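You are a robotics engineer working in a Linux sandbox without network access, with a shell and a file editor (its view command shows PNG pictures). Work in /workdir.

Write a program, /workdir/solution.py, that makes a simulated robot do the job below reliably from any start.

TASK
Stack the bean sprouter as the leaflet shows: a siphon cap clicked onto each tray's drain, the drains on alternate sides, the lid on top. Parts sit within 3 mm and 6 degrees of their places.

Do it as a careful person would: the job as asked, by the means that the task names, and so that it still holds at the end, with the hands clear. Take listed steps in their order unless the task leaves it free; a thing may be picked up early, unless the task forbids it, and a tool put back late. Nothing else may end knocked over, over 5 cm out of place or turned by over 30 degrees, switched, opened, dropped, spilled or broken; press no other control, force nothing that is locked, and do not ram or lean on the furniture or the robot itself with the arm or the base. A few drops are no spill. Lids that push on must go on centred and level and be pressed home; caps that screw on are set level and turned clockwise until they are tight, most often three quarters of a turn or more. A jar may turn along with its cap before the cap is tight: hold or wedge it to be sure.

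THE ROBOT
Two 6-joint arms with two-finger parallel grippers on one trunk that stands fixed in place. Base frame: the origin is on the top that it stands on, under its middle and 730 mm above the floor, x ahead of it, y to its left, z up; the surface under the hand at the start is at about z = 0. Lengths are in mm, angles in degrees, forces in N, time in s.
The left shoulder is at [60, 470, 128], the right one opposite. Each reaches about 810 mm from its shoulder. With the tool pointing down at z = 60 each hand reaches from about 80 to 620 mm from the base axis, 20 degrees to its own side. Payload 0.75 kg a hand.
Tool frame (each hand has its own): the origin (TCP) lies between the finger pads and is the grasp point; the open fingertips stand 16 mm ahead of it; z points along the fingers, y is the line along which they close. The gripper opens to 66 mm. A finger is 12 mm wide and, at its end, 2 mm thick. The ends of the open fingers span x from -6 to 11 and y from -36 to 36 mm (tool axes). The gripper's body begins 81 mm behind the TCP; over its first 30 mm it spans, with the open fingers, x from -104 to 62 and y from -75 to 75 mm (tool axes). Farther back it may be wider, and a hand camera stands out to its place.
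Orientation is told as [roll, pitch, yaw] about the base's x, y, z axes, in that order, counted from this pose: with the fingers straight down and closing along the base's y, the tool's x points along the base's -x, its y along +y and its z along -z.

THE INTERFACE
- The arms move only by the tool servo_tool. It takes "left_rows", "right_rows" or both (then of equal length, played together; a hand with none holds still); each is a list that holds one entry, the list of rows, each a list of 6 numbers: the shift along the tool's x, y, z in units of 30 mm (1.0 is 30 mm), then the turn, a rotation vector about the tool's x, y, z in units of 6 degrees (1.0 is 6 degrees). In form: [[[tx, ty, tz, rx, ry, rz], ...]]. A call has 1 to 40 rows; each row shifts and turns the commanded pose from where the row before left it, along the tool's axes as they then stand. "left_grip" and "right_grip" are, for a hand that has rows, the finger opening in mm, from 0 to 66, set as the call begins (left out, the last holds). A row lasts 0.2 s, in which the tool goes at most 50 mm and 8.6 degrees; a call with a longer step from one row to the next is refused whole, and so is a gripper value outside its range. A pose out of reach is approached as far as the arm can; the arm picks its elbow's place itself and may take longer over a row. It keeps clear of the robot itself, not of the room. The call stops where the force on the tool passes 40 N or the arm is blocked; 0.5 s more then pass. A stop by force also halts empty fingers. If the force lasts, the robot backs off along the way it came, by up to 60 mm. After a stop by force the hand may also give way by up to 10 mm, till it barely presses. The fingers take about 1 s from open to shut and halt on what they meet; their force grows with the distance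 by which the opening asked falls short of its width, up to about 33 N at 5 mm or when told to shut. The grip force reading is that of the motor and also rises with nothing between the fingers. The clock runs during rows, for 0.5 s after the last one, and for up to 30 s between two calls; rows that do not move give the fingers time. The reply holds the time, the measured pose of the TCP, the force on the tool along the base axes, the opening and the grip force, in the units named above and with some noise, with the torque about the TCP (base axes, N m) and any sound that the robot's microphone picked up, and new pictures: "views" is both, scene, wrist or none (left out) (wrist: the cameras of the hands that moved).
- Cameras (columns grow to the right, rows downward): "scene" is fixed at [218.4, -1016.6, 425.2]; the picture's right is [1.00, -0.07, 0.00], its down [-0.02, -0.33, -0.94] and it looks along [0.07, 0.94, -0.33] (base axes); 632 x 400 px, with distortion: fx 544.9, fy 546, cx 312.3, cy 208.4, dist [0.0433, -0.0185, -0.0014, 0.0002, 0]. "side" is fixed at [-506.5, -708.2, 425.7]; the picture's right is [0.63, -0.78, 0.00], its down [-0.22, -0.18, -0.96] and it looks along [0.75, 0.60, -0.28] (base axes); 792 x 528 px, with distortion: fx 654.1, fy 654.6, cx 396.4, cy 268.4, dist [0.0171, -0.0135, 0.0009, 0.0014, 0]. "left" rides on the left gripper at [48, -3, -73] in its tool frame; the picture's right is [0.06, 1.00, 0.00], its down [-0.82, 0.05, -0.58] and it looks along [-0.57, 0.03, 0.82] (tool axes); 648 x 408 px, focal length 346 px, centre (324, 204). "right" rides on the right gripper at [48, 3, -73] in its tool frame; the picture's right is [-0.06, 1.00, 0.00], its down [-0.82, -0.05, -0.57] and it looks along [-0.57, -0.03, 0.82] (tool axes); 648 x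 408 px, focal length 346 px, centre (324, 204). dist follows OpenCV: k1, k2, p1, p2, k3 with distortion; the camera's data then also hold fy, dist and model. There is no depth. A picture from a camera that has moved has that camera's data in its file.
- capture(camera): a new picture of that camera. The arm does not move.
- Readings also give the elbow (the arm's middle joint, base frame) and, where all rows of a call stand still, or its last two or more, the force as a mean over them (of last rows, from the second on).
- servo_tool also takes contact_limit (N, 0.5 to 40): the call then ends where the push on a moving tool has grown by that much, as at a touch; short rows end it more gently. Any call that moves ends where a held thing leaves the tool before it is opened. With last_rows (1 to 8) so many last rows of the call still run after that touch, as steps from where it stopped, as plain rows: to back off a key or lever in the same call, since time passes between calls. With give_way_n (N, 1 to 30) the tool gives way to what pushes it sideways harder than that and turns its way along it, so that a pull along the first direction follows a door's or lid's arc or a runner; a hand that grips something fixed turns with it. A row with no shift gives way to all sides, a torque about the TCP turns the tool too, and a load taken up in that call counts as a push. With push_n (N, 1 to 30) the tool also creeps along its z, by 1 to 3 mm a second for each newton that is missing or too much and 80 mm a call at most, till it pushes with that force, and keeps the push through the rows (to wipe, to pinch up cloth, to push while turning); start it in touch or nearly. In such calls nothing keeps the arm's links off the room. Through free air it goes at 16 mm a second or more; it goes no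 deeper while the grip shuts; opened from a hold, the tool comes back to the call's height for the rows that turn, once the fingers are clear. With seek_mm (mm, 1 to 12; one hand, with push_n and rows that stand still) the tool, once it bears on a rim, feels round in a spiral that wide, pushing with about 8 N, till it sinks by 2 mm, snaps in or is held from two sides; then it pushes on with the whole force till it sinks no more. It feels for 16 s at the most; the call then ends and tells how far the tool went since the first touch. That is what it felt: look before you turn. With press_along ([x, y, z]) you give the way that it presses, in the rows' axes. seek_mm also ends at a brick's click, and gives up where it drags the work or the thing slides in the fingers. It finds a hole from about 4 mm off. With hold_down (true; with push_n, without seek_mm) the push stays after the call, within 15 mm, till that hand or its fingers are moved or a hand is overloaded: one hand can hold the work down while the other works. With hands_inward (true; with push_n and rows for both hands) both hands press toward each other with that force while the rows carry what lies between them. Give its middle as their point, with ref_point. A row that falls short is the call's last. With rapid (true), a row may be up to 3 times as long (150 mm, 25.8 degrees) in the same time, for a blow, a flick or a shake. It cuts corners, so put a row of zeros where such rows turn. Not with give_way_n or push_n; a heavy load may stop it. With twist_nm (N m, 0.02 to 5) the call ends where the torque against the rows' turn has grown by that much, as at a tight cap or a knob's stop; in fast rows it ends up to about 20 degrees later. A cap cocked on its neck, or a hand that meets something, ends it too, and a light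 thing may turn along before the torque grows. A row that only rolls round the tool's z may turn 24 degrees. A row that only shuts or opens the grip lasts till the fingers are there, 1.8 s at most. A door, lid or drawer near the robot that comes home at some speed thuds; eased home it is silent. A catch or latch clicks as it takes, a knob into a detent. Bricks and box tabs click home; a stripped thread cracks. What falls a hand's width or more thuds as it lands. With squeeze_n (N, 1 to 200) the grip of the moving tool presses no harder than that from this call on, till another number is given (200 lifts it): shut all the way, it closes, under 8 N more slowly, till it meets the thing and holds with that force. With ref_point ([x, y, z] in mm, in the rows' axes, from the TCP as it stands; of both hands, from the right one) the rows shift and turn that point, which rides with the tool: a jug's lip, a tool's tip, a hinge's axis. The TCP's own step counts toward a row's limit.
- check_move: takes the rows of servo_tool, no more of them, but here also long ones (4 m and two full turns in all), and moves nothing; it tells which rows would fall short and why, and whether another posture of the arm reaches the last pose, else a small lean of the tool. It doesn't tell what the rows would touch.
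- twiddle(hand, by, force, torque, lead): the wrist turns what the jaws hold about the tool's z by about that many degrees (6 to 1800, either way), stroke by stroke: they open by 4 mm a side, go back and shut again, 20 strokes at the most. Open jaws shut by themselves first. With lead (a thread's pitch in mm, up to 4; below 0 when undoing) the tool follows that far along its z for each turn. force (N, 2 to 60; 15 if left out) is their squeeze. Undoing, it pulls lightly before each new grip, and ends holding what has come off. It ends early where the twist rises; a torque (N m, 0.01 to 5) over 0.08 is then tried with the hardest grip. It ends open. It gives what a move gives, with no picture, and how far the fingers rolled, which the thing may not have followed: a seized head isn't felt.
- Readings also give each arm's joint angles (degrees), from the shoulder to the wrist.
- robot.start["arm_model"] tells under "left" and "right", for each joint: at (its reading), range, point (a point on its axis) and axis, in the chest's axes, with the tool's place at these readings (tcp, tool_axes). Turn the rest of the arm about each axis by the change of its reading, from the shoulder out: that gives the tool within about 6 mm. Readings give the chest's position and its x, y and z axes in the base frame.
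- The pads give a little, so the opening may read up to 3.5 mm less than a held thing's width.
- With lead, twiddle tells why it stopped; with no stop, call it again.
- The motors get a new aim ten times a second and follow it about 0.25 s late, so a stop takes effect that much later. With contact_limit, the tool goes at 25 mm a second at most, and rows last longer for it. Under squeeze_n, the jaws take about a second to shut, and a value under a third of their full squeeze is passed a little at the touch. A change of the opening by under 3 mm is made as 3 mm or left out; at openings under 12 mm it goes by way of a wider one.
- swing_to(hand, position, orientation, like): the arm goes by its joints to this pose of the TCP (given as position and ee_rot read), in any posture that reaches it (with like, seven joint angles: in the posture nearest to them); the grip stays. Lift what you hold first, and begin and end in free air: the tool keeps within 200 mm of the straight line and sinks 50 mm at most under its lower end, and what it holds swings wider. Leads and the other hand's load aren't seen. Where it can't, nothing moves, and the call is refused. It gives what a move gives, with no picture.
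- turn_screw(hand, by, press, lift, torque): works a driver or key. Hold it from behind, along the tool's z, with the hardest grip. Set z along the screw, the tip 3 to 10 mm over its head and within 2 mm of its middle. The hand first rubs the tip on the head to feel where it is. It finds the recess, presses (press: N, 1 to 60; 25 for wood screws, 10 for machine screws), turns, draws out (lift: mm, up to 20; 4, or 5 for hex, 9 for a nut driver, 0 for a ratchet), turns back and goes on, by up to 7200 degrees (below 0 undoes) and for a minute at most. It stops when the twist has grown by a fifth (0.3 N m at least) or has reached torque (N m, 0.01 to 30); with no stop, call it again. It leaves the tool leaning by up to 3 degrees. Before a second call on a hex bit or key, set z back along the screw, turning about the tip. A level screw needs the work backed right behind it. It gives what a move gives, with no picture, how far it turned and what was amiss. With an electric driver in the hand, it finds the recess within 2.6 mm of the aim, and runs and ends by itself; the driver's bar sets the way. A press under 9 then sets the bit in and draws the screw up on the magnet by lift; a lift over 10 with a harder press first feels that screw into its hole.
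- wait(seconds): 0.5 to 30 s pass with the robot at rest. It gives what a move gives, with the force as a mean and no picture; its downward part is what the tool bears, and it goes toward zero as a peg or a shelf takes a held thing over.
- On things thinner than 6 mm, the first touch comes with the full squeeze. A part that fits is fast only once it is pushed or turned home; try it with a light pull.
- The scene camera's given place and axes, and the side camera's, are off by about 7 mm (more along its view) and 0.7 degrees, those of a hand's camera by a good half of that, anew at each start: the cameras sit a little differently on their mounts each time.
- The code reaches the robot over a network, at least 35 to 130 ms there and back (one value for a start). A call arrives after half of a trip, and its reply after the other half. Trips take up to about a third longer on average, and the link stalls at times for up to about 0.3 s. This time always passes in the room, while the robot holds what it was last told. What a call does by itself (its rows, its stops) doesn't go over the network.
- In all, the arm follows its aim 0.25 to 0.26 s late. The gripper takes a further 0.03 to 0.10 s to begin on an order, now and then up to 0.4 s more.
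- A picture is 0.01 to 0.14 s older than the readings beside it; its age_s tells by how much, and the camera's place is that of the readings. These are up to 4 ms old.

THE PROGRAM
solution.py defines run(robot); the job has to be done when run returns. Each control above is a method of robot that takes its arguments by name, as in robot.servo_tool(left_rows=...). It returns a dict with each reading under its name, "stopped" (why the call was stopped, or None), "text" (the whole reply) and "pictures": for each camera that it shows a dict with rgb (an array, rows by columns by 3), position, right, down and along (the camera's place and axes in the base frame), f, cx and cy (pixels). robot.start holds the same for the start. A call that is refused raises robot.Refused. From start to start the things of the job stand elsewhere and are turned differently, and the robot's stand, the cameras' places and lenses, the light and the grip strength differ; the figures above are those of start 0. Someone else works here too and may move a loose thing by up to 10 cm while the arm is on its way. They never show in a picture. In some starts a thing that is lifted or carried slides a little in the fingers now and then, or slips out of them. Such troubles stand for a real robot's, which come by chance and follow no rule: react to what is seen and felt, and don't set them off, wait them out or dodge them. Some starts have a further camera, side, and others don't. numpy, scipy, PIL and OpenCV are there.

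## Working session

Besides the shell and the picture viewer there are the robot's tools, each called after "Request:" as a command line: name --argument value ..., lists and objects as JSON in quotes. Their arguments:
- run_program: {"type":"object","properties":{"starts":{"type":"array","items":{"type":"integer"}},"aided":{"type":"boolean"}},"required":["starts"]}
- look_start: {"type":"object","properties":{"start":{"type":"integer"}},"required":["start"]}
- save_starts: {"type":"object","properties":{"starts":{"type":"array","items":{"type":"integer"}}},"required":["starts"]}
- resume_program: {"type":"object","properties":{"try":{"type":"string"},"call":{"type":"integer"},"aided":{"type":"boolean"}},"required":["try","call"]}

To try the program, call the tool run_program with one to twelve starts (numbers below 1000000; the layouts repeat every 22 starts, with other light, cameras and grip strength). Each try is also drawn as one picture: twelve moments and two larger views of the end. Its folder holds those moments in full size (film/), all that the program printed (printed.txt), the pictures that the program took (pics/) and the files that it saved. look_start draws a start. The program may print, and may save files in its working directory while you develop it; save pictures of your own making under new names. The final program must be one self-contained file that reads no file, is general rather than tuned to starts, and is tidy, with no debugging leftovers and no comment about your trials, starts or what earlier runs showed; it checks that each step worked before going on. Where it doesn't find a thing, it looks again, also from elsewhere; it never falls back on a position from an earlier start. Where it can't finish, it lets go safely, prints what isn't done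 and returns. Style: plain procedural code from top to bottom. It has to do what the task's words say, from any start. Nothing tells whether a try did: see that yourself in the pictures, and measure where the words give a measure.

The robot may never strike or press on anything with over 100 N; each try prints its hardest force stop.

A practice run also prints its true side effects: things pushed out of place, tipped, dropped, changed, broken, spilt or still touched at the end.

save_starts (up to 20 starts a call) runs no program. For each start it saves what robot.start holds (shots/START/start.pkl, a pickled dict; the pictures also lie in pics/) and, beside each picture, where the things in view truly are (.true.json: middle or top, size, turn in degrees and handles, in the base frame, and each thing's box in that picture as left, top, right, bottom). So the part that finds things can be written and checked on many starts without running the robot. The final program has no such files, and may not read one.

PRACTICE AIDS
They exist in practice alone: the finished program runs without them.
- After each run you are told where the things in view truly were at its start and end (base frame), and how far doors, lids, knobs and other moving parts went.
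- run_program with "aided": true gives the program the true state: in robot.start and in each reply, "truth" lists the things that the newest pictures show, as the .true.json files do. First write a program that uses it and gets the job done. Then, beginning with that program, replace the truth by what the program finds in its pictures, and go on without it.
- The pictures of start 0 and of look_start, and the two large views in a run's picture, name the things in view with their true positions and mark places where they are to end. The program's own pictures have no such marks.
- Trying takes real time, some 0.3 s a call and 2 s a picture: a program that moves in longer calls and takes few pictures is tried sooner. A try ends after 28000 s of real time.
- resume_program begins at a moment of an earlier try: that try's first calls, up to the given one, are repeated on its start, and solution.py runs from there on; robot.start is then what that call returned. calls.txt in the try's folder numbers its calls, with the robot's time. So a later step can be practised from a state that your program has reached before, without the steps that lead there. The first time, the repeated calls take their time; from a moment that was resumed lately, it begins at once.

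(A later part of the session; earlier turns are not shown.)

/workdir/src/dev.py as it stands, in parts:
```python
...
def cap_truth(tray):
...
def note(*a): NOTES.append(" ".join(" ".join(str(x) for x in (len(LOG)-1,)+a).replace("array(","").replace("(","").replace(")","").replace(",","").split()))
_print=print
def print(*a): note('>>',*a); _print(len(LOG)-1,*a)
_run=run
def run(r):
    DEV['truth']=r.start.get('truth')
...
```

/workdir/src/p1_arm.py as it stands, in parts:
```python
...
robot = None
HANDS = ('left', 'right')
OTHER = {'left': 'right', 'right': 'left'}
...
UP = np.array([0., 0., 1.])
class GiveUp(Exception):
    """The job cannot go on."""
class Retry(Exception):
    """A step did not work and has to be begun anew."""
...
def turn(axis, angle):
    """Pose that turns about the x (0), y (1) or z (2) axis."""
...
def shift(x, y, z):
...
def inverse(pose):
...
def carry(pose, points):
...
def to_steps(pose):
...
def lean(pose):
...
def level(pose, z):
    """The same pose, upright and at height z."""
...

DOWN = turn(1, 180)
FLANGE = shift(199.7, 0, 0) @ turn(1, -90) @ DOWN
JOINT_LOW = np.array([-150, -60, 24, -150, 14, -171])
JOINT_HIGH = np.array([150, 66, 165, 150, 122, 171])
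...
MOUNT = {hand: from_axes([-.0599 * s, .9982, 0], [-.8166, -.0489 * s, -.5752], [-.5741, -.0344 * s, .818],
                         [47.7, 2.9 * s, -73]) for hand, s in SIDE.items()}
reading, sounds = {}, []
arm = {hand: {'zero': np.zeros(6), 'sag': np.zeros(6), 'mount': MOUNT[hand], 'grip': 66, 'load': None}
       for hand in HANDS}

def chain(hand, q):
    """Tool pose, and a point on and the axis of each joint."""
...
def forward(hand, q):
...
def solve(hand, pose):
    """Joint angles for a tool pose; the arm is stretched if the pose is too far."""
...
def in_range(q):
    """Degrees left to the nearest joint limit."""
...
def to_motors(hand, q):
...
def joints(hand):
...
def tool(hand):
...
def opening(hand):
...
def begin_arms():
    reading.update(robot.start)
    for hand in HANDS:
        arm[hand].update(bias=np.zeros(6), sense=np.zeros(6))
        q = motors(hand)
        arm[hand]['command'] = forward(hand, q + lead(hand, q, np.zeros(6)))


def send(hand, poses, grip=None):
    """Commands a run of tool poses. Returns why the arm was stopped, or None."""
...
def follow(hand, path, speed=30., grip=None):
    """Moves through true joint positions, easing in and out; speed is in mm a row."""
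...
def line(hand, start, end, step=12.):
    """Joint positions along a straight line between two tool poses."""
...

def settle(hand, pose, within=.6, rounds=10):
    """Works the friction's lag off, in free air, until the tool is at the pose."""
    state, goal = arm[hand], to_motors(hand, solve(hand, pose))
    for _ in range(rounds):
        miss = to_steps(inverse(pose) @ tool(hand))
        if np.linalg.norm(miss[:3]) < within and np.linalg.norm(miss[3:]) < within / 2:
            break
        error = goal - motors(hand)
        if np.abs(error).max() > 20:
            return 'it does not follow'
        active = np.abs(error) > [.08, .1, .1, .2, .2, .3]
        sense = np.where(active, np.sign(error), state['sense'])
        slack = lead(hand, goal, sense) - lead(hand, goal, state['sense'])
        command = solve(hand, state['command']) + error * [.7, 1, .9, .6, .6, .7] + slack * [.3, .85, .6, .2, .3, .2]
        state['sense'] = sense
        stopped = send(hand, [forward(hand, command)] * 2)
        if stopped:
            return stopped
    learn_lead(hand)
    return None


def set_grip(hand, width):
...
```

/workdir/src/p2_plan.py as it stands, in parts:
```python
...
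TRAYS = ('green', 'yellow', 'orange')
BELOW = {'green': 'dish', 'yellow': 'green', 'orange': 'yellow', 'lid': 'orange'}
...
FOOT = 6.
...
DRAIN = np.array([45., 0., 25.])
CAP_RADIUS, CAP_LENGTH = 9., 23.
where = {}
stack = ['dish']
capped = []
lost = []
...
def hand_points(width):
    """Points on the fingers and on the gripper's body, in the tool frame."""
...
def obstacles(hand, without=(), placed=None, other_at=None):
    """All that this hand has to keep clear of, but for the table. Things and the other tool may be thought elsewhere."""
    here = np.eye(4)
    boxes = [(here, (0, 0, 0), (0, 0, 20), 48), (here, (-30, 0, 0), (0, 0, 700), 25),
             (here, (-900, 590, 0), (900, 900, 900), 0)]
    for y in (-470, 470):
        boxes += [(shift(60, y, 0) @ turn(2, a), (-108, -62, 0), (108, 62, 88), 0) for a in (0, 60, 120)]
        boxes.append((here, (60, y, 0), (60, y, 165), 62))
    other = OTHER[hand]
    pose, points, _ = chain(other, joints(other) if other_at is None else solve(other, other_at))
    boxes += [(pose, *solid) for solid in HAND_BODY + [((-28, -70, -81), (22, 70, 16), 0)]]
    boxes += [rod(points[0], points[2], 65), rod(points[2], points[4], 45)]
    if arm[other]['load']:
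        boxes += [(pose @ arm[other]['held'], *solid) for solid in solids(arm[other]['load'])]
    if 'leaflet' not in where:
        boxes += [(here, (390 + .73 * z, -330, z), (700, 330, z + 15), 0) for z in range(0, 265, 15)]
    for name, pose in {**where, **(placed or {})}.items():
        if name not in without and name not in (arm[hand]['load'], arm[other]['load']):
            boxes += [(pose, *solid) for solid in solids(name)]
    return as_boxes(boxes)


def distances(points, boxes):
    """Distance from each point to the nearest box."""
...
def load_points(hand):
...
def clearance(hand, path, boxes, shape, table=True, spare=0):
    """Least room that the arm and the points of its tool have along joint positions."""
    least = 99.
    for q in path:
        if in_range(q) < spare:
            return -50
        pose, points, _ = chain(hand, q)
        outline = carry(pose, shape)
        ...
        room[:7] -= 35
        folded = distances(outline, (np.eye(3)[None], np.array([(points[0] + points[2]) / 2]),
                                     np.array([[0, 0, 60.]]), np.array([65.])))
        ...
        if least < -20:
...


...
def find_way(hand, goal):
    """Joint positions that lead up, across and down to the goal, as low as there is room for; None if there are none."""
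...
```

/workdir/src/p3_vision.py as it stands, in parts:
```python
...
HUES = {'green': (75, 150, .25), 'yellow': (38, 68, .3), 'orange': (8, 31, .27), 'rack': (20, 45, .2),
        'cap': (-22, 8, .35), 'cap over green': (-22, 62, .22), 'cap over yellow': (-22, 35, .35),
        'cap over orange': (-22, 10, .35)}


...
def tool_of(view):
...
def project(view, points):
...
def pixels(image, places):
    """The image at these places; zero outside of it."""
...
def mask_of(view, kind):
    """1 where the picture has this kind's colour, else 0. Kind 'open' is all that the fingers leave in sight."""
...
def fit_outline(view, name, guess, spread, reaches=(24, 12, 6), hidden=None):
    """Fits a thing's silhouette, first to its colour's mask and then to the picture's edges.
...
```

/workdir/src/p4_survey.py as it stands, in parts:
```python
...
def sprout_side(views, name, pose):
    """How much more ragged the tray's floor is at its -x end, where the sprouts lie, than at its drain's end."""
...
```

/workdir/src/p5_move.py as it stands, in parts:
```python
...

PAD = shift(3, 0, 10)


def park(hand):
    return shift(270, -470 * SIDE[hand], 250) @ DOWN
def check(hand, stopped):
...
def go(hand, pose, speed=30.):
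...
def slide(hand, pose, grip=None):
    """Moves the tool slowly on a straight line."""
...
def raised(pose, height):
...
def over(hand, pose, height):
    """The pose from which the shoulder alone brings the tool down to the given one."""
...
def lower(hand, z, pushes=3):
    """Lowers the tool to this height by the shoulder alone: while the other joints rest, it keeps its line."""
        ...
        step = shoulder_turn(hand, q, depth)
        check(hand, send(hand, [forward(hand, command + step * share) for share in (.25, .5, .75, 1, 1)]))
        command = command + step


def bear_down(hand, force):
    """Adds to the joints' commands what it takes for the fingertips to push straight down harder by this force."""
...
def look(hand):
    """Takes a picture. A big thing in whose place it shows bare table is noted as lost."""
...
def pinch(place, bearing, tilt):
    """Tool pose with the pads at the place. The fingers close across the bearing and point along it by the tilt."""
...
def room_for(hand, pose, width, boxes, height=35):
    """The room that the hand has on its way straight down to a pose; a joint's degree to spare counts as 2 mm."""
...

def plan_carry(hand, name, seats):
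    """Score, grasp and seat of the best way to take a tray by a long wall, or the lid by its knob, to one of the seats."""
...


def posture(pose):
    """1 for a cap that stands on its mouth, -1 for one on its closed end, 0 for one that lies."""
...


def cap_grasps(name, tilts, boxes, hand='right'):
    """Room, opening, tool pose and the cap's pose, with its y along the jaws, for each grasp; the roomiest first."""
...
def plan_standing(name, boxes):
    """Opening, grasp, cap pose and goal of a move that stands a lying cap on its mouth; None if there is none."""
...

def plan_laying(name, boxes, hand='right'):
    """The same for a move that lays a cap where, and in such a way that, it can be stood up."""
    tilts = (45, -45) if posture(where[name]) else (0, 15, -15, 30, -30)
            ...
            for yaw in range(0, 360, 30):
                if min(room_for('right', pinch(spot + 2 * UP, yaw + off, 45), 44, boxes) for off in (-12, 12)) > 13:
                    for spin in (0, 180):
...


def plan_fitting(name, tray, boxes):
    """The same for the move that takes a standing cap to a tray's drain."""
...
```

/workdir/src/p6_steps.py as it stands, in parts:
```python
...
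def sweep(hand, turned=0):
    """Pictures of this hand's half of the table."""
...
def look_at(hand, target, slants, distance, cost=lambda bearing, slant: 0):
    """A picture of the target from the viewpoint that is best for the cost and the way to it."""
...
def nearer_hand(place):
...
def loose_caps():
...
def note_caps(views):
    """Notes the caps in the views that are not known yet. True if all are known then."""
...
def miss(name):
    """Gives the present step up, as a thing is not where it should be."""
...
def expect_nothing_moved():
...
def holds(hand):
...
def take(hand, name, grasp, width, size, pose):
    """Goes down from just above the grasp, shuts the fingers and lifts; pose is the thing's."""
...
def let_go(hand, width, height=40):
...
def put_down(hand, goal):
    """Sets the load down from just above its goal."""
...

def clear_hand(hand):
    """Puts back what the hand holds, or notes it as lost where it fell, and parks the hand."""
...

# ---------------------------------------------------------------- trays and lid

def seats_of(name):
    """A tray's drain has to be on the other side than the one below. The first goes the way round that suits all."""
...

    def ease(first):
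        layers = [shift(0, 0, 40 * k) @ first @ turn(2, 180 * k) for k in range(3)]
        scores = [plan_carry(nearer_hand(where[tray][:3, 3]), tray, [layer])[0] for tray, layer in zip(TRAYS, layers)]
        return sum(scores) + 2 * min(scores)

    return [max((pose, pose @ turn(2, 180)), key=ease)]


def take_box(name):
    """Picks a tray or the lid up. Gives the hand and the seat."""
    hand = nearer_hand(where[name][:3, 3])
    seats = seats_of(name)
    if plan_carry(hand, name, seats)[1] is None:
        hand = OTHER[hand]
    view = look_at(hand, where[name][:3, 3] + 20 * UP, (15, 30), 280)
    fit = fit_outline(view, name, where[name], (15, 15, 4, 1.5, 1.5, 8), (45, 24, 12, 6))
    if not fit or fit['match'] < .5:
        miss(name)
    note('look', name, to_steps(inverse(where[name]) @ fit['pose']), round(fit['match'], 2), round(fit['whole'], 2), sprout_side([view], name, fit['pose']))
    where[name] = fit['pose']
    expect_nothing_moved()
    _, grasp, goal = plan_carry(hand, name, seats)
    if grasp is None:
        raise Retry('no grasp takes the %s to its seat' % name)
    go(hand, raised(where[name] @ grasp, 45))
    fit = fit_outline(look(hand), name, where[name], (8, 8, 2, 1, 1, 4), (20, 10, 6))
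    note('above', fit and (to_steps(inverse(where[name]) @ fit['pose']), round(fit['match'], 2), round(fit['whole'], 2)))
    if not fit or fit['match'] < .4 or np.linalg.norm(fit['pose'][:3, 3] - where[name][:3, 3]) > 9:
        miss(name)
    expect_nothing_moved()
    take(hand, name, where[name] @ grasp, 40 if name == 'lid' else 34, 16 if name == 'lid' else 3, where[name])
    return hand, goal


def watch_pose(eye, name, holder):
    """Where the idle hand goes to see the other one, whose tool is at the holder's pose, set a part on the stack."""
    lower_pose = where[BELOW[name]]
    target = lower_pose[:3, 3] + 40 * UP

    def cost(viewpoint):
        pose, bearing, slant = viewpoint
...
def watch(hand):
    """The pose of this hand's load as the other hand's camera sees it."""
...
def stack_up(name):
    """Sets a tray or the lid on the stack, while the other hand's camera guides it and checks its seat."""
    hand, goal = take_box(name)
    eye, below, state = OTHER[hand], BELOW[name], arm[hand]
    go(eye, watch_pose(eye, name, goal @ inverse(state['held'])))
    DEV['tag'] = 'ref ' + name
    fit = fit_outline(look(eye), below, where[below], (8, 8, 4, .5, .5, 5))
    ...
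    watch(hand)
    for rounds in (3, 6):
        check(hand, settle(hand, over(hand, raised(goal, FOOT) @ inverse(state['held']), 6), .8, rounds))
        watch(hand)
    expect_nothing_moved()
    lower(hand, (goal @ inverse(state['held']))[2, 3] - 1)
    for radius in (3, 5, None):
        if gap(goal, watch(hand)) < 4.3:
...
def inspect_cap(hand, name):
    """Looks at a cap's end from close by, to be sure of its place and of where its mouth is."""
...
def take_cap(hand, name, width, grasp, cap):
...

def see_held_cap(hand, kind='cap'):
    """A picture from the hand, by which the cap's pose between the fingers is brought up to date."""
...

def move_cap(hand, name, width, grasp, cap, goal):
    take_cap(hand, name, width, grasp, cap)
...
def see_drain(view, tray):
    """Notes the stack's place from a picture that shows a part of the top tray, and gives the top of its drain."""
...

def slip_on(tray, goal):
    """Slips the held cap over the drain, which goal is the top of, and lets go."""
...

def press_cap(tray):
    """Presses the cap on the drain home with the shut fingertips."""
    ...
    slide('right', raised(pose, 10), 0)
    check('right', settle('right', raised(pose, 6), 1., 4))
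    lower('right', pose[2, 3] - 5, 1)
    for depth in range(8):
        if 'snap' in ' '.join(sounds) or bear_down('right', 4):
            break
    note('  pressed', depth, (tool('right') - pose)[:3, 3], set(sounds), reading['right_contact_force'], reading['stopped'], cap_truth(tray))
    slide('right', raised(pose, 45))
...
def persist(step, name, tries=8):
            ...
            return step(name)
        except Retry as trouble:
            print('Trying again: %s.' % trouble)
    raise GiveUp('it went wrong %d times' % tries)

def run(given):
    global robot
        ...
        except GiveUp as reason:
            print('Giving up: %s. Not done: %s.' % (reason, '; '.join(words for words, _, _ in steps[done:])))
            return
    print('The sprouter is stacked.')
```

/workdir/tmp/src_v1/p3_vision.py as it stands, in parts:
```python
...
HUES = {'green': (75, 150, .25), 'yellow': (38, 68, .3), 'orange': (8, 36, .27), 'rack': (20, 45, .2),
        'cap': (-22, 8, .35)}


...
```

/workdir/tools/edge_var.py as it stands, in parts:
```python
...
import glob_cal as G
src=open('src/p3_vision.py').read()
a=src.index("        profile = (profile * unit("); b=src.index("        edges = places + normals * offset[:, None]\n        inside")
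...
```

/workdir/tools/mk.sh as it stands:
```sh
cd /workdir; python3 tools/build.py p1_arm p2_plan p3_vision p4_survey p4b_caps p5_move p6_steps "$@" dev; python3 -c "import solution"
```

```bash
cd /workdir; cp -r src tmp/src_v2; python3 - <<'E'
def sub(p,old,new,cnt=1):
    s=open(p).read(); assert s.count(old)>=1,(p,old); open(p,'w').write(s.replace(old,new) if cnt==0 else s.replace(old,new,cnt))
def block(p,a,b,new):
    s=open(p).read(); i=s.index(a); j=s.index(b,i); open(p,'w').write(s[:i]+new+s[j:])
p='src/p1_arm.py'
sub(p,"""arm = {hand: {'zero': np.zeros(6), 'sag': np.zeros(6), 'mount': MOUNT[hand], 'grip': 66, 'load': None}
       for hand in HANDS}""","""arm = {hand: {'zero': np.zeros(6), 'sag': np.zeros(6), 'mount': MOUNT[hand], 'grip': 66, 'load': None, 'barred': []}
       for hand in HANDS}""")
block(p,'def settle','        error = goal - motors','''def settle(hand, pose, within, rounds, height=1.):
    """Works the friction's lag off, in free air, until pads and load are at the pose; height weighs an error in z."""
    state, goal = arm[hand], to_motors(hand, solve(hand, pose))
    points = np.vstack([PAD[:3, 3], load_points(hand)])
    for _ in range(rounds):
        if np.linalg.norm((carry(tool(hand), points) - carry(pose, points)) * [1, 1, height], axis=1).max() < within:
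            break
''')
sub(p,"DOWN = turn(1, 180)\n","DOWN = turn(1, 180)\nPAD = shift(3, 0, 10)\n")
p='src/p2_plan.py'
sub(p,"(-900, 590, 0)","(-900, 580, 0)")
sub(p,"(-108, -62, 0), (108, 62, 88), 0)","(-108, -62, 0), (108, 62, 88), 7)")
sub(p,"(60, y, 165), 62)","(60, y, 165), 68)")
block(p,'    least = 99.\n    for q in path','        folded =','''    least, barred = 99., [q for q in arm[hand]['barred'] if np.abs(q - joints(hand)).max() > 9]
    for q in path:
        if in_range(q) < spare or any(np.abs(q - other).max() < 6 for other in barred):
            return -50
        pose, points, _ = chain(hand, q)
        outline = carry(pose, shape)
        crank = points[0] + (turn(2, q[0]) @ turn(1, q[1]))[:3, 2] * 300
        links = np.vstack([crank, np.linspace(points[2], points[4], 7)])
        room = distances(np.vstack([links, outline]), boxes)
        room[:8] -= [42] + [35] * 7
''')
p='src/p5_move.py'
sub(p,"PAD = shift(3, 0, 10)\n\n\n","")
sub(p,"""    if stopped:
        raise Retry('the %s arm was stopped: %s' % (hand, stopped))""","""    if stopped:
        if 'left the tool' not in stopped:
            arm[hand]['barred'].append(joints(hand))
        raise Retry('the %s arm was stopped: %s' % (hand, stopped))""")
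sub(p,"""        check(hand, send(hand, [forward(hand, command + step * share) for share in (.25, .5, .75, 1, 1)]))
        command = command + step
""","""        stopped = send(hand, [forward(hand, command + step * share) for share in (.25, .5, .75, 1, 1)])
        if stopped:
            return stopped
        command = command + step
    return None
""")
block(p,'def plan_carry','def posture','''def plan_carry(hand, name, seats, placed=None):
    """Score, grasp and seat of the best way to take a tray by a wall, or the lid by its knob, to one of the seats."""
    best = (-99, None, None)
    boxes = obstacles(hand, [name], placed, park(OTHER[hand]))
    walls = [((0, -53.5, 32), 0), ((0, 53.5, 32), 0), ((-73.5, 0, 32), 90), ((73.5, 0, 32), 90)]
    for place, along in [((0, 0, 20), 0)] if name == 'lid' else walls:
        for bearing in (along, along + 180):
            for tilt in (0, -10, 10, -20, 20, -30, 30):
                grasp = pinch(place, bearing, tilt)
                start = where[name] @ grasp
                room = min(room_for(hand, start, 34, boxes, 60), room_for(hand, raised(start, 45), 66, boxes, 0))
                for pose in seats if room > 4 else ():
                    least = min(room, room_for(hand, pose @ grasp, 26, boxes))
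                    way = np.abs(solve(hand, start) - solve(hand, pose @ grasp)).max()
                    score = min(least, 26) - abs(tilt) / 4 - way / 40 - along / 9
                    if least > 4 and score > best[0]:
                        best = score, grasp, pose
    return best


''')
s=open(p).read(); i=s.index('def plan_fitting')
s=s[:i]+'''def best_spin(drain, held, boxes):
    """The room that there is to bring a held cap down on the top of a drain, and the turn of its mouth for that."""
    goals = [drain @ turn(2, spin) for spin in range(0, 360, 15)]
    rooms = [room_for('right', goal @ shift(0, 0, -5) @ inverse(held), 28, boxes, 72) for goal in goals]
    return max(rooms), goals[np.argmax(rooms)]


def plan_fitting(name, tray, boxes):
    """Opening, grasp and cap pose for taking a standing cap to a tray's drain; None if there are none."""
    best, plan = 3, None
    for tilt in (0, 10, -10, 20, -20, 30) if posture(where[name]) == 1 else ():
        for room, width, grasp, cap in cap_grasps(name, [tilt], boxes)[:1]:
            score = min(best_spin(where[tray] @ shift(*DRAIN), inverse(grasp) @ cap, boxes)[0], 2 * room, 24) - abs(tilt) / 5
            if score > best:
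                best, plan = score, (width, grasp, cap)
    return plan
'''
open(p,'w').write(s)

p='src/p6_steps.py'
block(p,'def clear_hand','# ---------------------------------------------------------------- trays and lid','''def drop_off(hand):
    """Lowers the load onto whatever is below it and lets go."""
    name, boxes = arm[hand]['load'], obstacles(hand)
    points, depth = carry(tool(hand), np.vstack([load_points(hand), hand_points(opening(hand))])), 0
    while min(distances(points - depth * UP, boxes).min(), points[:, 2].min() - depth) > 1:
        depth += 1
    follow(hand, line(hand, tool(hand), raised(tool(hand), -depth)), 8.)
    lost.append(name)
    let_go(hand, min(opening(hand) + 18, 66))


def clear_hand(hand):
    """Puts back what the hand holds, or notes it as lost where it fell, and parks the hand."""
    state, name = arm[hand], arm[hand]['load']
    if name:
        set_grip(hand, 0)
        spins = range(0, 360, 30) if name.startswith('cap') else [0]
        goals = (shift(*where[name][:3, 3]) @ turn(2, spin) @ shift(*-where[name][:3, 3]) @ where[name] for spin in spins)
        goal = next((goal for goal in goals if find_way(hand, raised(goal, 30) @ inverse(state['held']))), None)
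        if not holds(hand):
            where[name], state['load'] = level(tool(hand) @ state['held'], 0), None
            lost.append(name)
        elif goal is None:
            drop_off(hand)
        else:
            go(hand, raised(goal, 30) @ inverse(state['held']), 20.)
            put_down(hand, goal)
    if np.linalg.norm(tool(hand)[:3, 3] - park(hand)[:3, 3]) > 25:
        if state['grip'] == 0 and opening(hand) > .6:
            set_grip(hand, min(opening(hand) + 14, 66))
        go(hand, park(hand))
    if state['grip'] < 66:
        set_grip(hand, 66)


''')
block(p,'    def ease(first)','def watch_pose','''    def ease(first):
        layers = [raised(first, 40 * k) @ turn(2, 180 * k) for k in range(3)]
        scores = [plan_carry(nearer_hand(where[tray][:3, 3]), tray, [layers[k]], dict(zip(TRAYS[:k], layers)))[0]
                  for k, tray in enumerate(TRAYS)]
        stretch = np.linalg.norm(carry(layers[2], DRAIN)[:2] - [60, -470])
        return sum(scores) + 2 * min(scores) - max(0, stretch - 480) / 3

    return [max((pose, pose @ turn(2, 180)), key=ease)]


def plan_box(name):
    """Looks at a tray or the lid. Gives the hand, the grasp and the seat for it."""
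    seats, hand = seats_of(name), nearer_hand(where[name][:3, 3])
    hand = max(HANDS, key=lambda other: plan_carry(other, name, seats)[0] + 8 * (other == hand))
    view = look_at(hand, where[name][:3, 3] + 20 * UP, (15, 30), 280)
    fit = fit_outline(view, name, where[name], (15, 15, 4, 1.5, 1.5, 8), (45, 24, 12, 6))
    if not fit or fit['match'] < .5:
        miss(name)
    note('look', name, to_steps(inverse(where[name]) @ fit['pose']), round(fit['match'], 2), round(fit['whole'], 2), '%.1f' % sprout_side([view], name, fit['pose']))
    where[name] = fit['pose']
    if name in TRAYS and sprout_side([view], name, fit['pose']) < -.5:
        where[name] = where[name] @ turn(2, 180)
    expect_nothing_moved()
    score, grasp, goal = plan_carry(hand, name, seats)
    if grasp is None:
        raise Retry('no grasp takes the %s to its seat' % name)
    note('plan', hand, '%.0f' % score, (grasp @ PAD)[:3, 3], '%.0f' % lean(grasp @ DOWN))
    return hand, grasp, goal


def take_box(hand, name, grasp):
    go(hand, raised(where[name] @ grasp, 45))
    fit = fit_outline(look(hand), name, where[name], (8, 8, 2, 1, 1, 4), (20, 10, 6))
    note('above', fit and (to_steps(inverse(where[name]) @ fit['pose']), round(fit['match'], 2), round(fit['whole'], 2)))
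    if not fit or fit['match'] < .4 or np.linalg.norm(fit['pose'][:3, 3] - where[name][:3, 3]) > 9:
        miss(name)
    expect_nothing_moved()
    take(hand, name, where[name] @ grasp, 40 if name == 'lid' else 34, 16 if name == 'lid' else 3, where[name])


''')
sub(p,"""    hand, goal = take_box(name)
    eye, below, state = OTHER[hand], BELOW[name], arm[hand]
    go(eye, watch_pose(eye, name, goal @ inverse(state['held'])))
""","""    hand, grasp, goal = plan_box(name)
    eye, below, state = OTHER[hand], BELOW[name], arm[hand]
    go(eye, watch_pose(eye, name, goal @ grasp))
    take_box(hand, name, grasp)
""")
sub(p,"""    for rounds in (3, 6):
        check(hand, settle(hand, over(hand, raised(goal, FOOT) @ inverse(state['held']), 6), .8, rounds))
        watch(hand)
    expect_nothing_moved()
    lower(hand, (goal @ inverse(state['held']))[2, 3] - 1)
""","""    for within, rounds in ((2, 3), (.9, 12)):
        check(hand, settle(hand, over(hand, raised(goal, FOOT) @ inverse(state['held']), 6), within, rounds, .3))
        watch(hand)
    expect_nothing_moved()
    check(hand, lower(hand, (goal @ inverse(state['held']))[2, 3] - 1))
""")
block(p,'def see_held_cap','def move_cap','''def see_held_cap(hand):
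    """A picture from the hand, by which the cap's pose between the fingers is brought up to date."""
    state, view = arm[hand], look(hand)
    if not holds(hand):
        raise Retry('the cap has left the fingers')
    for pivot in (0, 25, -25):
        guess = tool_of(view) @ PAD @ turn(1, pivot) @ inverse(PAD) @ state['held']
        fit = fit_outline(view, 'cap', guess, (3, .5, 3, 1, 8, 1), (24, 12, 6, 4))
        note('  in hand', pivot, fit and (to_steps(inverse(state['held']) @ state['mount'] @ fit['seen']), round(fit['match'], 2), round(fit['whole'], 2)))
        if fit and fit['match'] > .5:
            state['held'] = state['mount'] @ fit['seen']
            break
    return view


def cap_edge(view):
    """The picture row at which the held cap's top ends between the fingers."""
    state = arm[view['hand']]
    middle = project(view, carry(inverse(state['mount']) @ state['held'], CAP_LENGTH / 2 * UP))
    red = pixels(mask_of(view, 'cap'), middle + np.stack(np.meshgrid(np.arange(-5, 6.), np.arange(60.)), -1))
    return middle[1] + red.mean(1).sum()


''')
block(p,'def slip_on','def press_cap','''def slip_on(tray):
    """Slips the held cap over the tray's drain and lets go."""
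    state, name, lifted = arm['right'], arm['right']['load'], tool('right')
    mouth, edge = shift(0, 0, -CAP_LENGTH / 2), None
    for aside in ((0, 0), (0, 0), (0, 0), (2, 0), (-2, 0), (0, 2), (0, -2)):
        if edge is None:
            DEV['tag'] = 'lifted'
            edge = cap_edge(see_held_cap('right'))
            room, goal = best_spin(where[tray] @ shift(*DRAIN), state['held'], obstacles('right'))
            note('  spin', '%.0f' % room, '%.0f' % lean(goal @ inverse(state['held']) @ DOWN))
            if room < 2:
                raise Retry('the cap has turned in the fingers')
            go('right', raised(goal, 55) @ inverse(state['held'] @ mouth))
        DEV['tag'] = 'hover ' + tray
        view = look('right')
        DEV['tag'] = 'slip ' + tray
        note('  edge %.1f' % (cap_edge(view) - edge))
        if abs(cap_edge(view) - edge) > 4 or not holds('right'):
            go('right', lifted)
            edge = None
            continue
        goal[:3, 3] = see_drain(view, tray)
        expect_nothing_moved()
        pose = goal @ shift(*aside, 0) @ inverse(state['held'] @ mouth)
        slide('right', raised(pose, 10))
        check('right', settle('right', over('right', pose, 6), .8, 16, .25))
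        note('  aim', (tool('right') @ state['held'] @ mouth)[:3, 3] - goal[:3, 3], cap_truth(tray))
        stopped = lower('right', pose[2, 3] - 6, 1)
        for _ in range(2):
            if not stopped and tool('right')[2, 3] > pose[2, 3] - 7:
                stopped = bear_down('right', 4)
        note('  low', (tool('right') @ state['held'] @ mouth)[:3, 3] - goal[:3, 3], cap_truth(tray))
        if tool('right')[2, 3] < pose[2, 3] - 5:
            capped.append(tray)
            state['load'] = None
            del where[name]
            set_grip('right', 28)
            return slide('right', raised(tool('right'), 50))
        check('right', stopped)
        slide('right', raised(pose, 55))
    raise Retry('the cap does not go over the drain')


def next_move(name):
    """Hand and plan of the move that brings a cap nearer to standing free on its mouth; None if there is none."""
    boxes = obstacles('right', [name], other_at=park('left'))
    plan = plan_standing(name, boxes) or plan_laying('right', name, boxes, boxes)
    if plan:
        return 'right', plan
    plan = plan_laying('left', name, obstacles('left', [name], other_at=park('right')), boxes)
    return plan and ('left', plan)


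def bring_cap(tray):
    """Gets a loose cap to stand on its mouth, takes it from above and slips it over the tray's drain."""
    if not loose_caps():
        note_caps(sweep('right', 15) + sweep('left', 15))

    def ease(name):
        grasps = cap_grasps(name, [0, 20, -20], obstacles('right', [name]))
        in_tray = any(np.linalg.norm((where[name] - where[other])[:2, 3]) < 55 for other in TRAYS)
        return (grasps[0][0] if grasps else -20) + 100 * in_tray + 10 * posture(where[name])

    name = next((name for name in sorted(loose_caps(), key=ease, reverse=True)
                 if plan_fitting(name, tray, obstacles('right', [name])) or next_move(name)), None)
    if name is None:
        raise GiveUp('no loose cap is within reach')
    inspect_cap(nearer_hand(where[name][:3, 3] - [0, 60, 0]), name)
    for _ in range(4):
        plan = plan_fitting(name, tray, obstacles('right', [name], other_at=park('left')))
        move = ('right', plan) if plan else next_move(name)
        if not move:
            break
        clear_hand(OTHER[move[0]])
        if plan:
            take_cap('right', name, *plan)
            return slip_on(tray)
        move_cap(move[0], name, *move[1])
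    raise Retry('there is no way to take the cap')


''')
sub(p,"    lower('right', pose[2, 3] - 5, 1)\n    for depth in range(8):\n        if 'snap' in ' '.join(sounds) or bear_down('right', 4):\n            break\n",
"    stopped = lower('right', pose[2, 3] - 5, 1)\n    for depth in range(8):\n        if stopped or 'snap' in ' '.join(sounds):\n            break\n        stopped = bear_down('right', 4)\n")
sub(p,"check('right', settle('right', raised(pose, 6), 1., 4))","check('right', settle('right', raised(pose, 6), 1.2, 6, .3))")
sub(p,"""            print('Giving up: %s. Not done: %s.' % (reason, '; '.join(words for words, _, _ in steps[done:])))
""","""            for hand in HANDS:
                withdraw(hand)
            print('Giving up: %s. Not done: %s.' % (reason, '; '.join(words for words, _, _ in steps[done:])))
""")
sub(p,"def run(given):","""def withdraw(hand):
    \"\"\"Empties the hand and takes it away, as far as that can be done.\"\"\"
    for way_out in (clear_hand, drop_off, clear_hand):
        try:
            if way_out is clear_hand or arm[hand]['load']:
                way_out(hand)
        except (Retry, robot.Refused) as trouble:
            print('While letting go: %s.' % trouble)


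def run(given):""")
sub(p,"        except Retry as trouble:\n            print('Trying again","        except (Retry, robot.Refused) as trouble:\n            print('Trying again")
p='src/p5_move.py'
sub(p,"def plan_laying(name, boxes, hand='right'):\n    \"\"\"The same for a move that lays a cap where, and in such a way that, it can be stood up.\"\"\"","def plan_laying(hand, name, boxes, for_right):\n    \"\"\"The same for a move that lays a cap so that the right hand, with its own obstacles, can stand it up.\"\"\"")
sub(p,"yaw + off, 45), 44, boxes)","yaw + off, 45), 44, for_right)")
p='src/p3_vision.py'
sub(p,""",
        'cap': (-22, 8, .35), 'cap over green': (-22, 62, .22), 'cap over yellow': (-22, 35, .35),
        'cap over orange': (-22, 10, .35)}""",""",
        'cap': (-22, 8, .35)}""")
E
sh tools/mk.sh
```

```text
(no output)
```

Request:
run_program --starts '[0,1,2,5,6,7]' --aided true

```text
start 0: the program ran to its end; ended at 880 s after 444 calls; force stops 1, the hardest at 40 N; side effects: none; picture: runs/022_start0/film.png
truly, at the start (base frame, mm): sprouter drip dish middle [234.0, 12.0, 23.0], turned -96.0 degrees; green sprouting tray middle [270.0, 222.0, 23.0], turned 108.0 degrees; yellow sprouting tray middle [278.0, 425.0, 23.0], turned 146.0 degrees; orange sprouting tray middle [323.0, -176.0, 23.0], turned 4.0 degrees; vented sprouter lid middle [461.0, -394.0, 15.0], turned -126.0 degrees; siphon cap middle [161.0, -363.0, 9.0], turned 109.0 degrees; siphon cap middle [156.0, -197.0, 9.0], turned -35.0 degrees; siphon cap middle [143.0, -295.0, 9.0], turned 27.0 degrees; peg rack middle [278.0, -278.0, 9.0], turned -90.0 degrees; leaflet middle [525.0, -16.0, 133.0], turned -92.0 degrees
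truly, at the end (base frame, mm): sprouter drip dish middle [234.0, 12.0, 23.0], turned -96.0 degrees; green sprouting tray middle [233.0, 11.0, 62.0], turned -96.0 degrees; yellow sprouting tray middle [232.0, 10.0, 102.0], turned 84.0 degrees; orange sprouting tray middle [233.0, 11.0, 142.0], turned -96.0 degrees; vented sprouter lid middle [233.0, 11.0, 174.0], turned -96.0 degrees; siphon cap middle [229.0, -34.0, 60.0], turned -88.0 degrees; siphon cap middle [237.0, 55.0, 100.0], turned -26.0 degrees; red plug middle [245.0, -670.0, 8.0], turned -90.0 degrees; peg rack middle [278.0, -278.0, 9.0], turned -90.0 degrees; red plug middle [245.0, -750.0, 8.0], turned -90.0 degrees; red lead middle [124.0, -710.0, 3.0]
51 Trying again: green is not where it was.
390 Trying again: orange is not where it was.
444 The sprouter is stacked.

start 1: the program ran to its end; ended at 857 s after 413 calls; force stops 0; side effects: none; picture: runs/022_start1/film.png
truly, at the start (base frame, mm): sprouter drip dish middle [221.0, 3.0, 23.0], turned 165.0 degrees; green sprouting tray middle [277.0, 182.0, 23.0], turned -30.0 degrees; yellow sprouting tray middle [364.0, 403.0, 23.0], turned -31.0 degrees; orange sprouting tray middle [153.0, -151.0, 23.0], turned 179.0 degrees; vented sprouter lid middle [361.0, -450.0, 15.0], turned -161.0 degrees; siphon cap middle [299.0, -280.0, 14.0], turned 22.0 degrees; siphon cap middle [367.0, -52.0, 9.0], turned 53.0 degrees; siphon cap middle [167.0, -356.0, 9.0], turned -7.0 degrees; peg rack middle [219.0, -291.0, 9.0], turned -83.0 degrees; leaflet middle [539.0, -33.0, 133.0], turned -101.0 degrees
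truly, at the end (base frame, mm): sprouter drip dish middle [222.0, 4.0, 23.0], turned 165.0 degrees; green sprouting tray middle [222.0, 4.0, 62.0], turned 165.0 degrees; yellow sprouting tray middle [223.0, 5.0, 102.0], turned -15.0 degrees; orange sprouting tray middle [223.0, 6.0, 142.0], turned 165.0 degrees; vented sprouter lid middle [223.0, 7.0, 174.0], turned -15.0 degrees; siphon cap middle [180.0, 17.0, 140.0], turned -118.0 degrees; siphon cap middle [179.0, 16.0, 60.0], turned 84.0 degrees; siphon cap middle [267.0, -7.0, 100.0], turned 72.0 degrees; peg rack middle [219.0, -292.0, 9.0], turned -83.0 degrees; red plug middle [245.0, -670.0, 8.0], turned -90.0 degrees; red lead middle [124.0, -710.0, 3.0]; red plug middle [245.0, -750.0, 8.0], turned -90.0 degrees
413 The sprouter is stacked.

start 2: the program ran to its end; ended at 576 s after 287 calls; force stops 8, the hardest at 45 N; side effects: none; picture: runs/022_start2/film.png
truly, at the start (base frame, mm): sprouter drip dish middle [245.0, -49.0, 23.0], turned -138.0 degrees; green sprouting tray middle [179.0, 131.0, 23.0], turned 1.0 degrees; yellow sprouting tray middle [420.0, 281.0, 23.0], turned 45.0 degrees; orange sprouting tray middle [298.0, -230.0, 23.0], turned 178.0 degrees; vented sprouter lid middle [337.0, -488.0, 15.0], turned 143.0 degrees; siphon cap middle [202.0, -416.0, 9.0], turned -39.0 degrees; siphon cap middle [190.0, -315.0, 9.0], turned 170.0 degrees; siphon cap middle [237.0, -374.0, 9.0], turned 178.0 degrees; leaflet middle [540.0, -81.0, 133.0], turned -86.0 degrees; peg rack middle [278.0, -328.0, 9.0], turned -90.0 degrees; red plug middle [245.0, -720.0, 8.0], turned -90.0 degrees
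truly, at the end (base frame, mm): sprouter drip dish middle [245.0, -49.0, 23.0], turned -138.0 degrees; green sprouting tray middle [244.0, -49.0, 62.0], turned -138.0 degrees; yellow sprouting tray middle [420.0, 281.0, 23.0], turned 45.0 degrees; orange sprouting tray middle [298.0, -230.0, 23.0], turned 178.0 degrees; vented sprouter lid middle [337.0, -488.0, 15.0], turned 143.0 degrees; siphon cap middle [202.0, -416.0, 9.0], turned -39.0 degrees; siphon cap middle [190.0, -315.0, 9.0], turned 170.0 degrees; siphon cap middle [211.0, -79.0, 61.0], turned -149.0 degrees; peg rack middle [278.0, -328.0, 9.0], turned -90.0 degrees; red plug middle [245.0, -720.0, 8.0], turned -90.0 degrees; red lead middle [124.0, -760.0, 3.0]
165 Trying again: the cap has not clicked.
181 Trying again: the cap has not clicked.
198 Trying again: the cap has not clicked.
214 Trying again: the cap has not clicked.
233 Trying again: the cap has not clicked.
249 Trying again: the cap has not clicked.
269 Trying again: the cap has not clicked.
285 Trying again: the cap has not clicked.
287 Giving up: it went wrong 8 times. Not done: click a cap into the green tray; stack the yellow tray; click a cap into the yellow tray; stack the orange tray; click a cap into the orange tray; put the lid on; clear the hands.

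start 5: the program ran to its end; ended at 1512 s after 708 calls; force stops 9, the hardest at 43 N; side effects: none; picture: runs/022_start5/film.png
truly, at the start (base frame, mm): sprouter drip dish middle [230.0, -21.0, 23.0], turned -95.0 degrees; green sprouting tray middle [211.0, 204.0, 23.0], turned 178.0 degrees; yellow sprouting tray middle [293.0, 388.0, 23.0], turned 157.0 degrees; orange sprouting tray middle [175.0, -225.0, 23.0], turned 174.0 degrees; vented sprouter lid middle [269.0, -434.0, 15.0], turned -174.0 degrees; siphon cap middle [400.0, -344.0, 9.0], turned -38.0 degrees; siphon cap middle [247.0, -526.0, 9.0], turned 110.0 degrees; siphon cap middle [178.0, -336.0, 9.0], turned -23.0 degrees; peg rack middle [314.0, -334.0, 9.0], turned -90.0 degrees; red plug middle [245.0, -720.0, 8.0], turned -90.0 degrees
truly, at the end (base frame, mm): sprouter drip dish middle [232.0, -22.0, 23.0], turned -96.0 degrees; green sprouting tray middle [231.0, -23.0, 62.0], turned -96.0 degrees; yellow sprouting tray middle [230.0, -24.0, 102.0], turned 84.0 degrees; orange sprouting tray middle [229.0, -25.0, 142.0], turned -96.0 degrees; vented sprouter lid middle [270.0, -437.0, 15.0], turned -173.0 degrees; siphon cap middle [224.0, -69.0, 140.0], turned -41.0 degrees; siphon cap middle [226.0, -68.0, 60.0], turned 151.0 degrees; siphon cap middle [235.0, 21.0, 100.0], turned 22.0 degrees; peg rack middle [311.0, -333.0, 9.0], turned -90.0 degrees; red plug middle [245.0, -720.0, 8.0], turned -90.0 degrees; red lead middle [124.0, -760.0, 3.0]; red plug middle [245.0, -800.0, 8.0], turned -90.0 degrees
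119 Trying again: the right arm was stopped: stopped in row 2 (right hand): the force on the tool passed its limit at 40 N (the readings are from after the stop); the commanded pose is now the measured one.
207 Trying again: yellow is not where it was.
232 Trying again: yellow is not where it was.
374 Trying again: the orange does not go into its seat.
507 Trying again: the cap has not clicked.
523 Trying again: the cap has not clicked.
537 Trying again: the cap has not clicked.
568 Trying again: the right hand has no free way.
592 Trying again: the right hand has no free way.
616 Trying again: the right hand has no free way.
641 Trying again: the right hand has no free way.
665 Trying again: the right hand has no free way.
689 Trying again: the right hand has no free way.
695 Trying again: the right arm was stopped: stopped in row 2 (right hand): the force on the tool passed its limit at 40 N (the readings are from after the stop); the commanded pose is now the measured one.
699 Trying again: the right arm was stopped: stopped in row 2 (right hand): the force on the tool passed its limit at 40 N (the readings are from after the stop); the commanded pose is now the measured one.
703 While letting go: the right arm was stopped: stopped in row 2 (right hand): the force on the tool passed its limit at 40 N (the readings are from after the stop); the commanded pose is now the measured one.
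708 Giving up: it went wrong 8 times. Not done: put the lid on; clear the hands.

start 6: the program ran to its end; ended at 964 s after 453 calls; force stops 0; side effects: none; picture: runs/022_start6/film.png
truly, at the start (base frame, mm): sprouter drip dish middle [200.0, -8.0, 23.0], turned -12.0 degrees; green sprouting tray middle [288.0, 158.0, 23.0], turned 170.0 degrees; yellow sprouting tray middle [236.0, 321.0, 23.0], turned 4.0 degrees; orange sprouting tray middle [224.0, -182.0, 23.0], turned 0.0 degrees; vented sprouter lid middle [277.0, -458.0, 15.0], turned -32.0 degrees; siphon cap middle [331.0, -43.0, 9.0], turned -82.0 degrees; siphon cap middle [137.0, -306.0, 9.0], turned -30.0 degrees; siphon cap middle [382.0, -243.0, 9.0], turned 15.0 degrees; leaflet middle [536.0, -6.0, 133.0], turned -84.0 degrees; peg rack middle [278.0, -278.0, 9.0], turned -90.0 degrees
truly, at the end (base frame, mm): sprouter drip dish middle [200.0, -8.0, 23.0], turned -12.0 degrees; green sprouting tray middle [201.0, -10.0, 62.0], turned -12.0 degrees; yellow sprouting tray middle [200.0, -11.0, 102.0], turned 168.0 degrees; orange sprouting tray middle [200.0, -11.0, 142.0], turned -12.0 degrees; vented sprouter lid middle [200.0, -10.0, 174.0], turned -12.0 degrees; siphon cap middle [244.0, -20.0, 140.0], turned -107.0 degrees; siphon cap middle [156.0, -1.0, 100.0], turned 137.0 degrees; siphon cap middle [245.0, -19.0, 60.0], turned -77.0 degrees; peg rack middle [278.0, -278.0, 9.0], turned -90.0 degrees; red plug middle [245.0, -670.0, 8.0], turned -90.0 degrees; red plug middle [245.0, -750.0, 8.0], turned -90.0 degrees; red lead middle [124.0, -710.0, 3.0]
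62 Trying again: the left arm was stopped: a pose was out of reach.
76 Trying again: green is not where it was.
453 The sprouter is stacked.

start 7: the program ran to its end; ended at 946 s after 474 calls; force stops 2, the hardest at 40 N; side effects: none; picture: runs/022_start7/film.png
truly, at the start (base frame, mm): sprouter drip dish middle [293.0, -3.0, 23.0], turned -92.0 degrees; green sprouting tray middle [225.0, 171.0, 23.0], turned 0.0 degrees; yellow sprouting tray middle [240.0, 325.0, 23.0], turned -180.0 degrees; orange sprouting tray middle [281.0, -165.0, 23.0], turned 1.0 degrees; vented sprouter lid middle [429.0, -440.0, 15.0], turned -173.0 degrees; siphon cap middle [141.0, -92.0, 9.0], turned 49.0 degrees; siphon cap middle [164.0, -7.0, 9.0], turned -59.0 degrees; siphon cap middle [366.0, -309.0, 9.0], turned 171.0 degrees; peg rack middle [278.0, -278.0, 9.0], turned -90.0 degrees; leaflet middle [506.0, 38.0, 133.0], turned -81.0 degrees
truly, at the end (base frame, mm): sprouter drip dish middle [293.0, -3.0, 23.0], turned -92.0 degrees; green sprouting tray middle [293.0, -2.0, 62.0], turned -92.0 degrees; yellow sprouting tray middle [294.0, -1.0, 102.0], turned 88.0 degrees; orange sprouting tray middle [295.0, 0.0, 142.0], turned -92.0 degrees; vented sprouter lid middle [297.0, 3.0, 177.0], turned -94.0 degrees; siphon cap middle [291.0, -47.0, 60.0], turned -95.0 degrees; siphon cap middle [296.0, 44.0, 100.0], turned 113.0 degrees; siphon cap middle [293.0, -45.0, 140.0], turned 15.0 degrees; red plug middle [245.0, -670.0, 8.0], turned -90.0 degrees; peg rack middle [278.0, -278.0, 9.0], turned -90.0 degrees; red plug middle [245.0, -750.0, 8.0], turned -90.0 degrees; red lead middle [124.0, -710.0, 3.0]
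272 Trying again: the cap has not clicked.
428 Trying again: the lid is not seen in the hand.
474 The sprouter is stacked.
```

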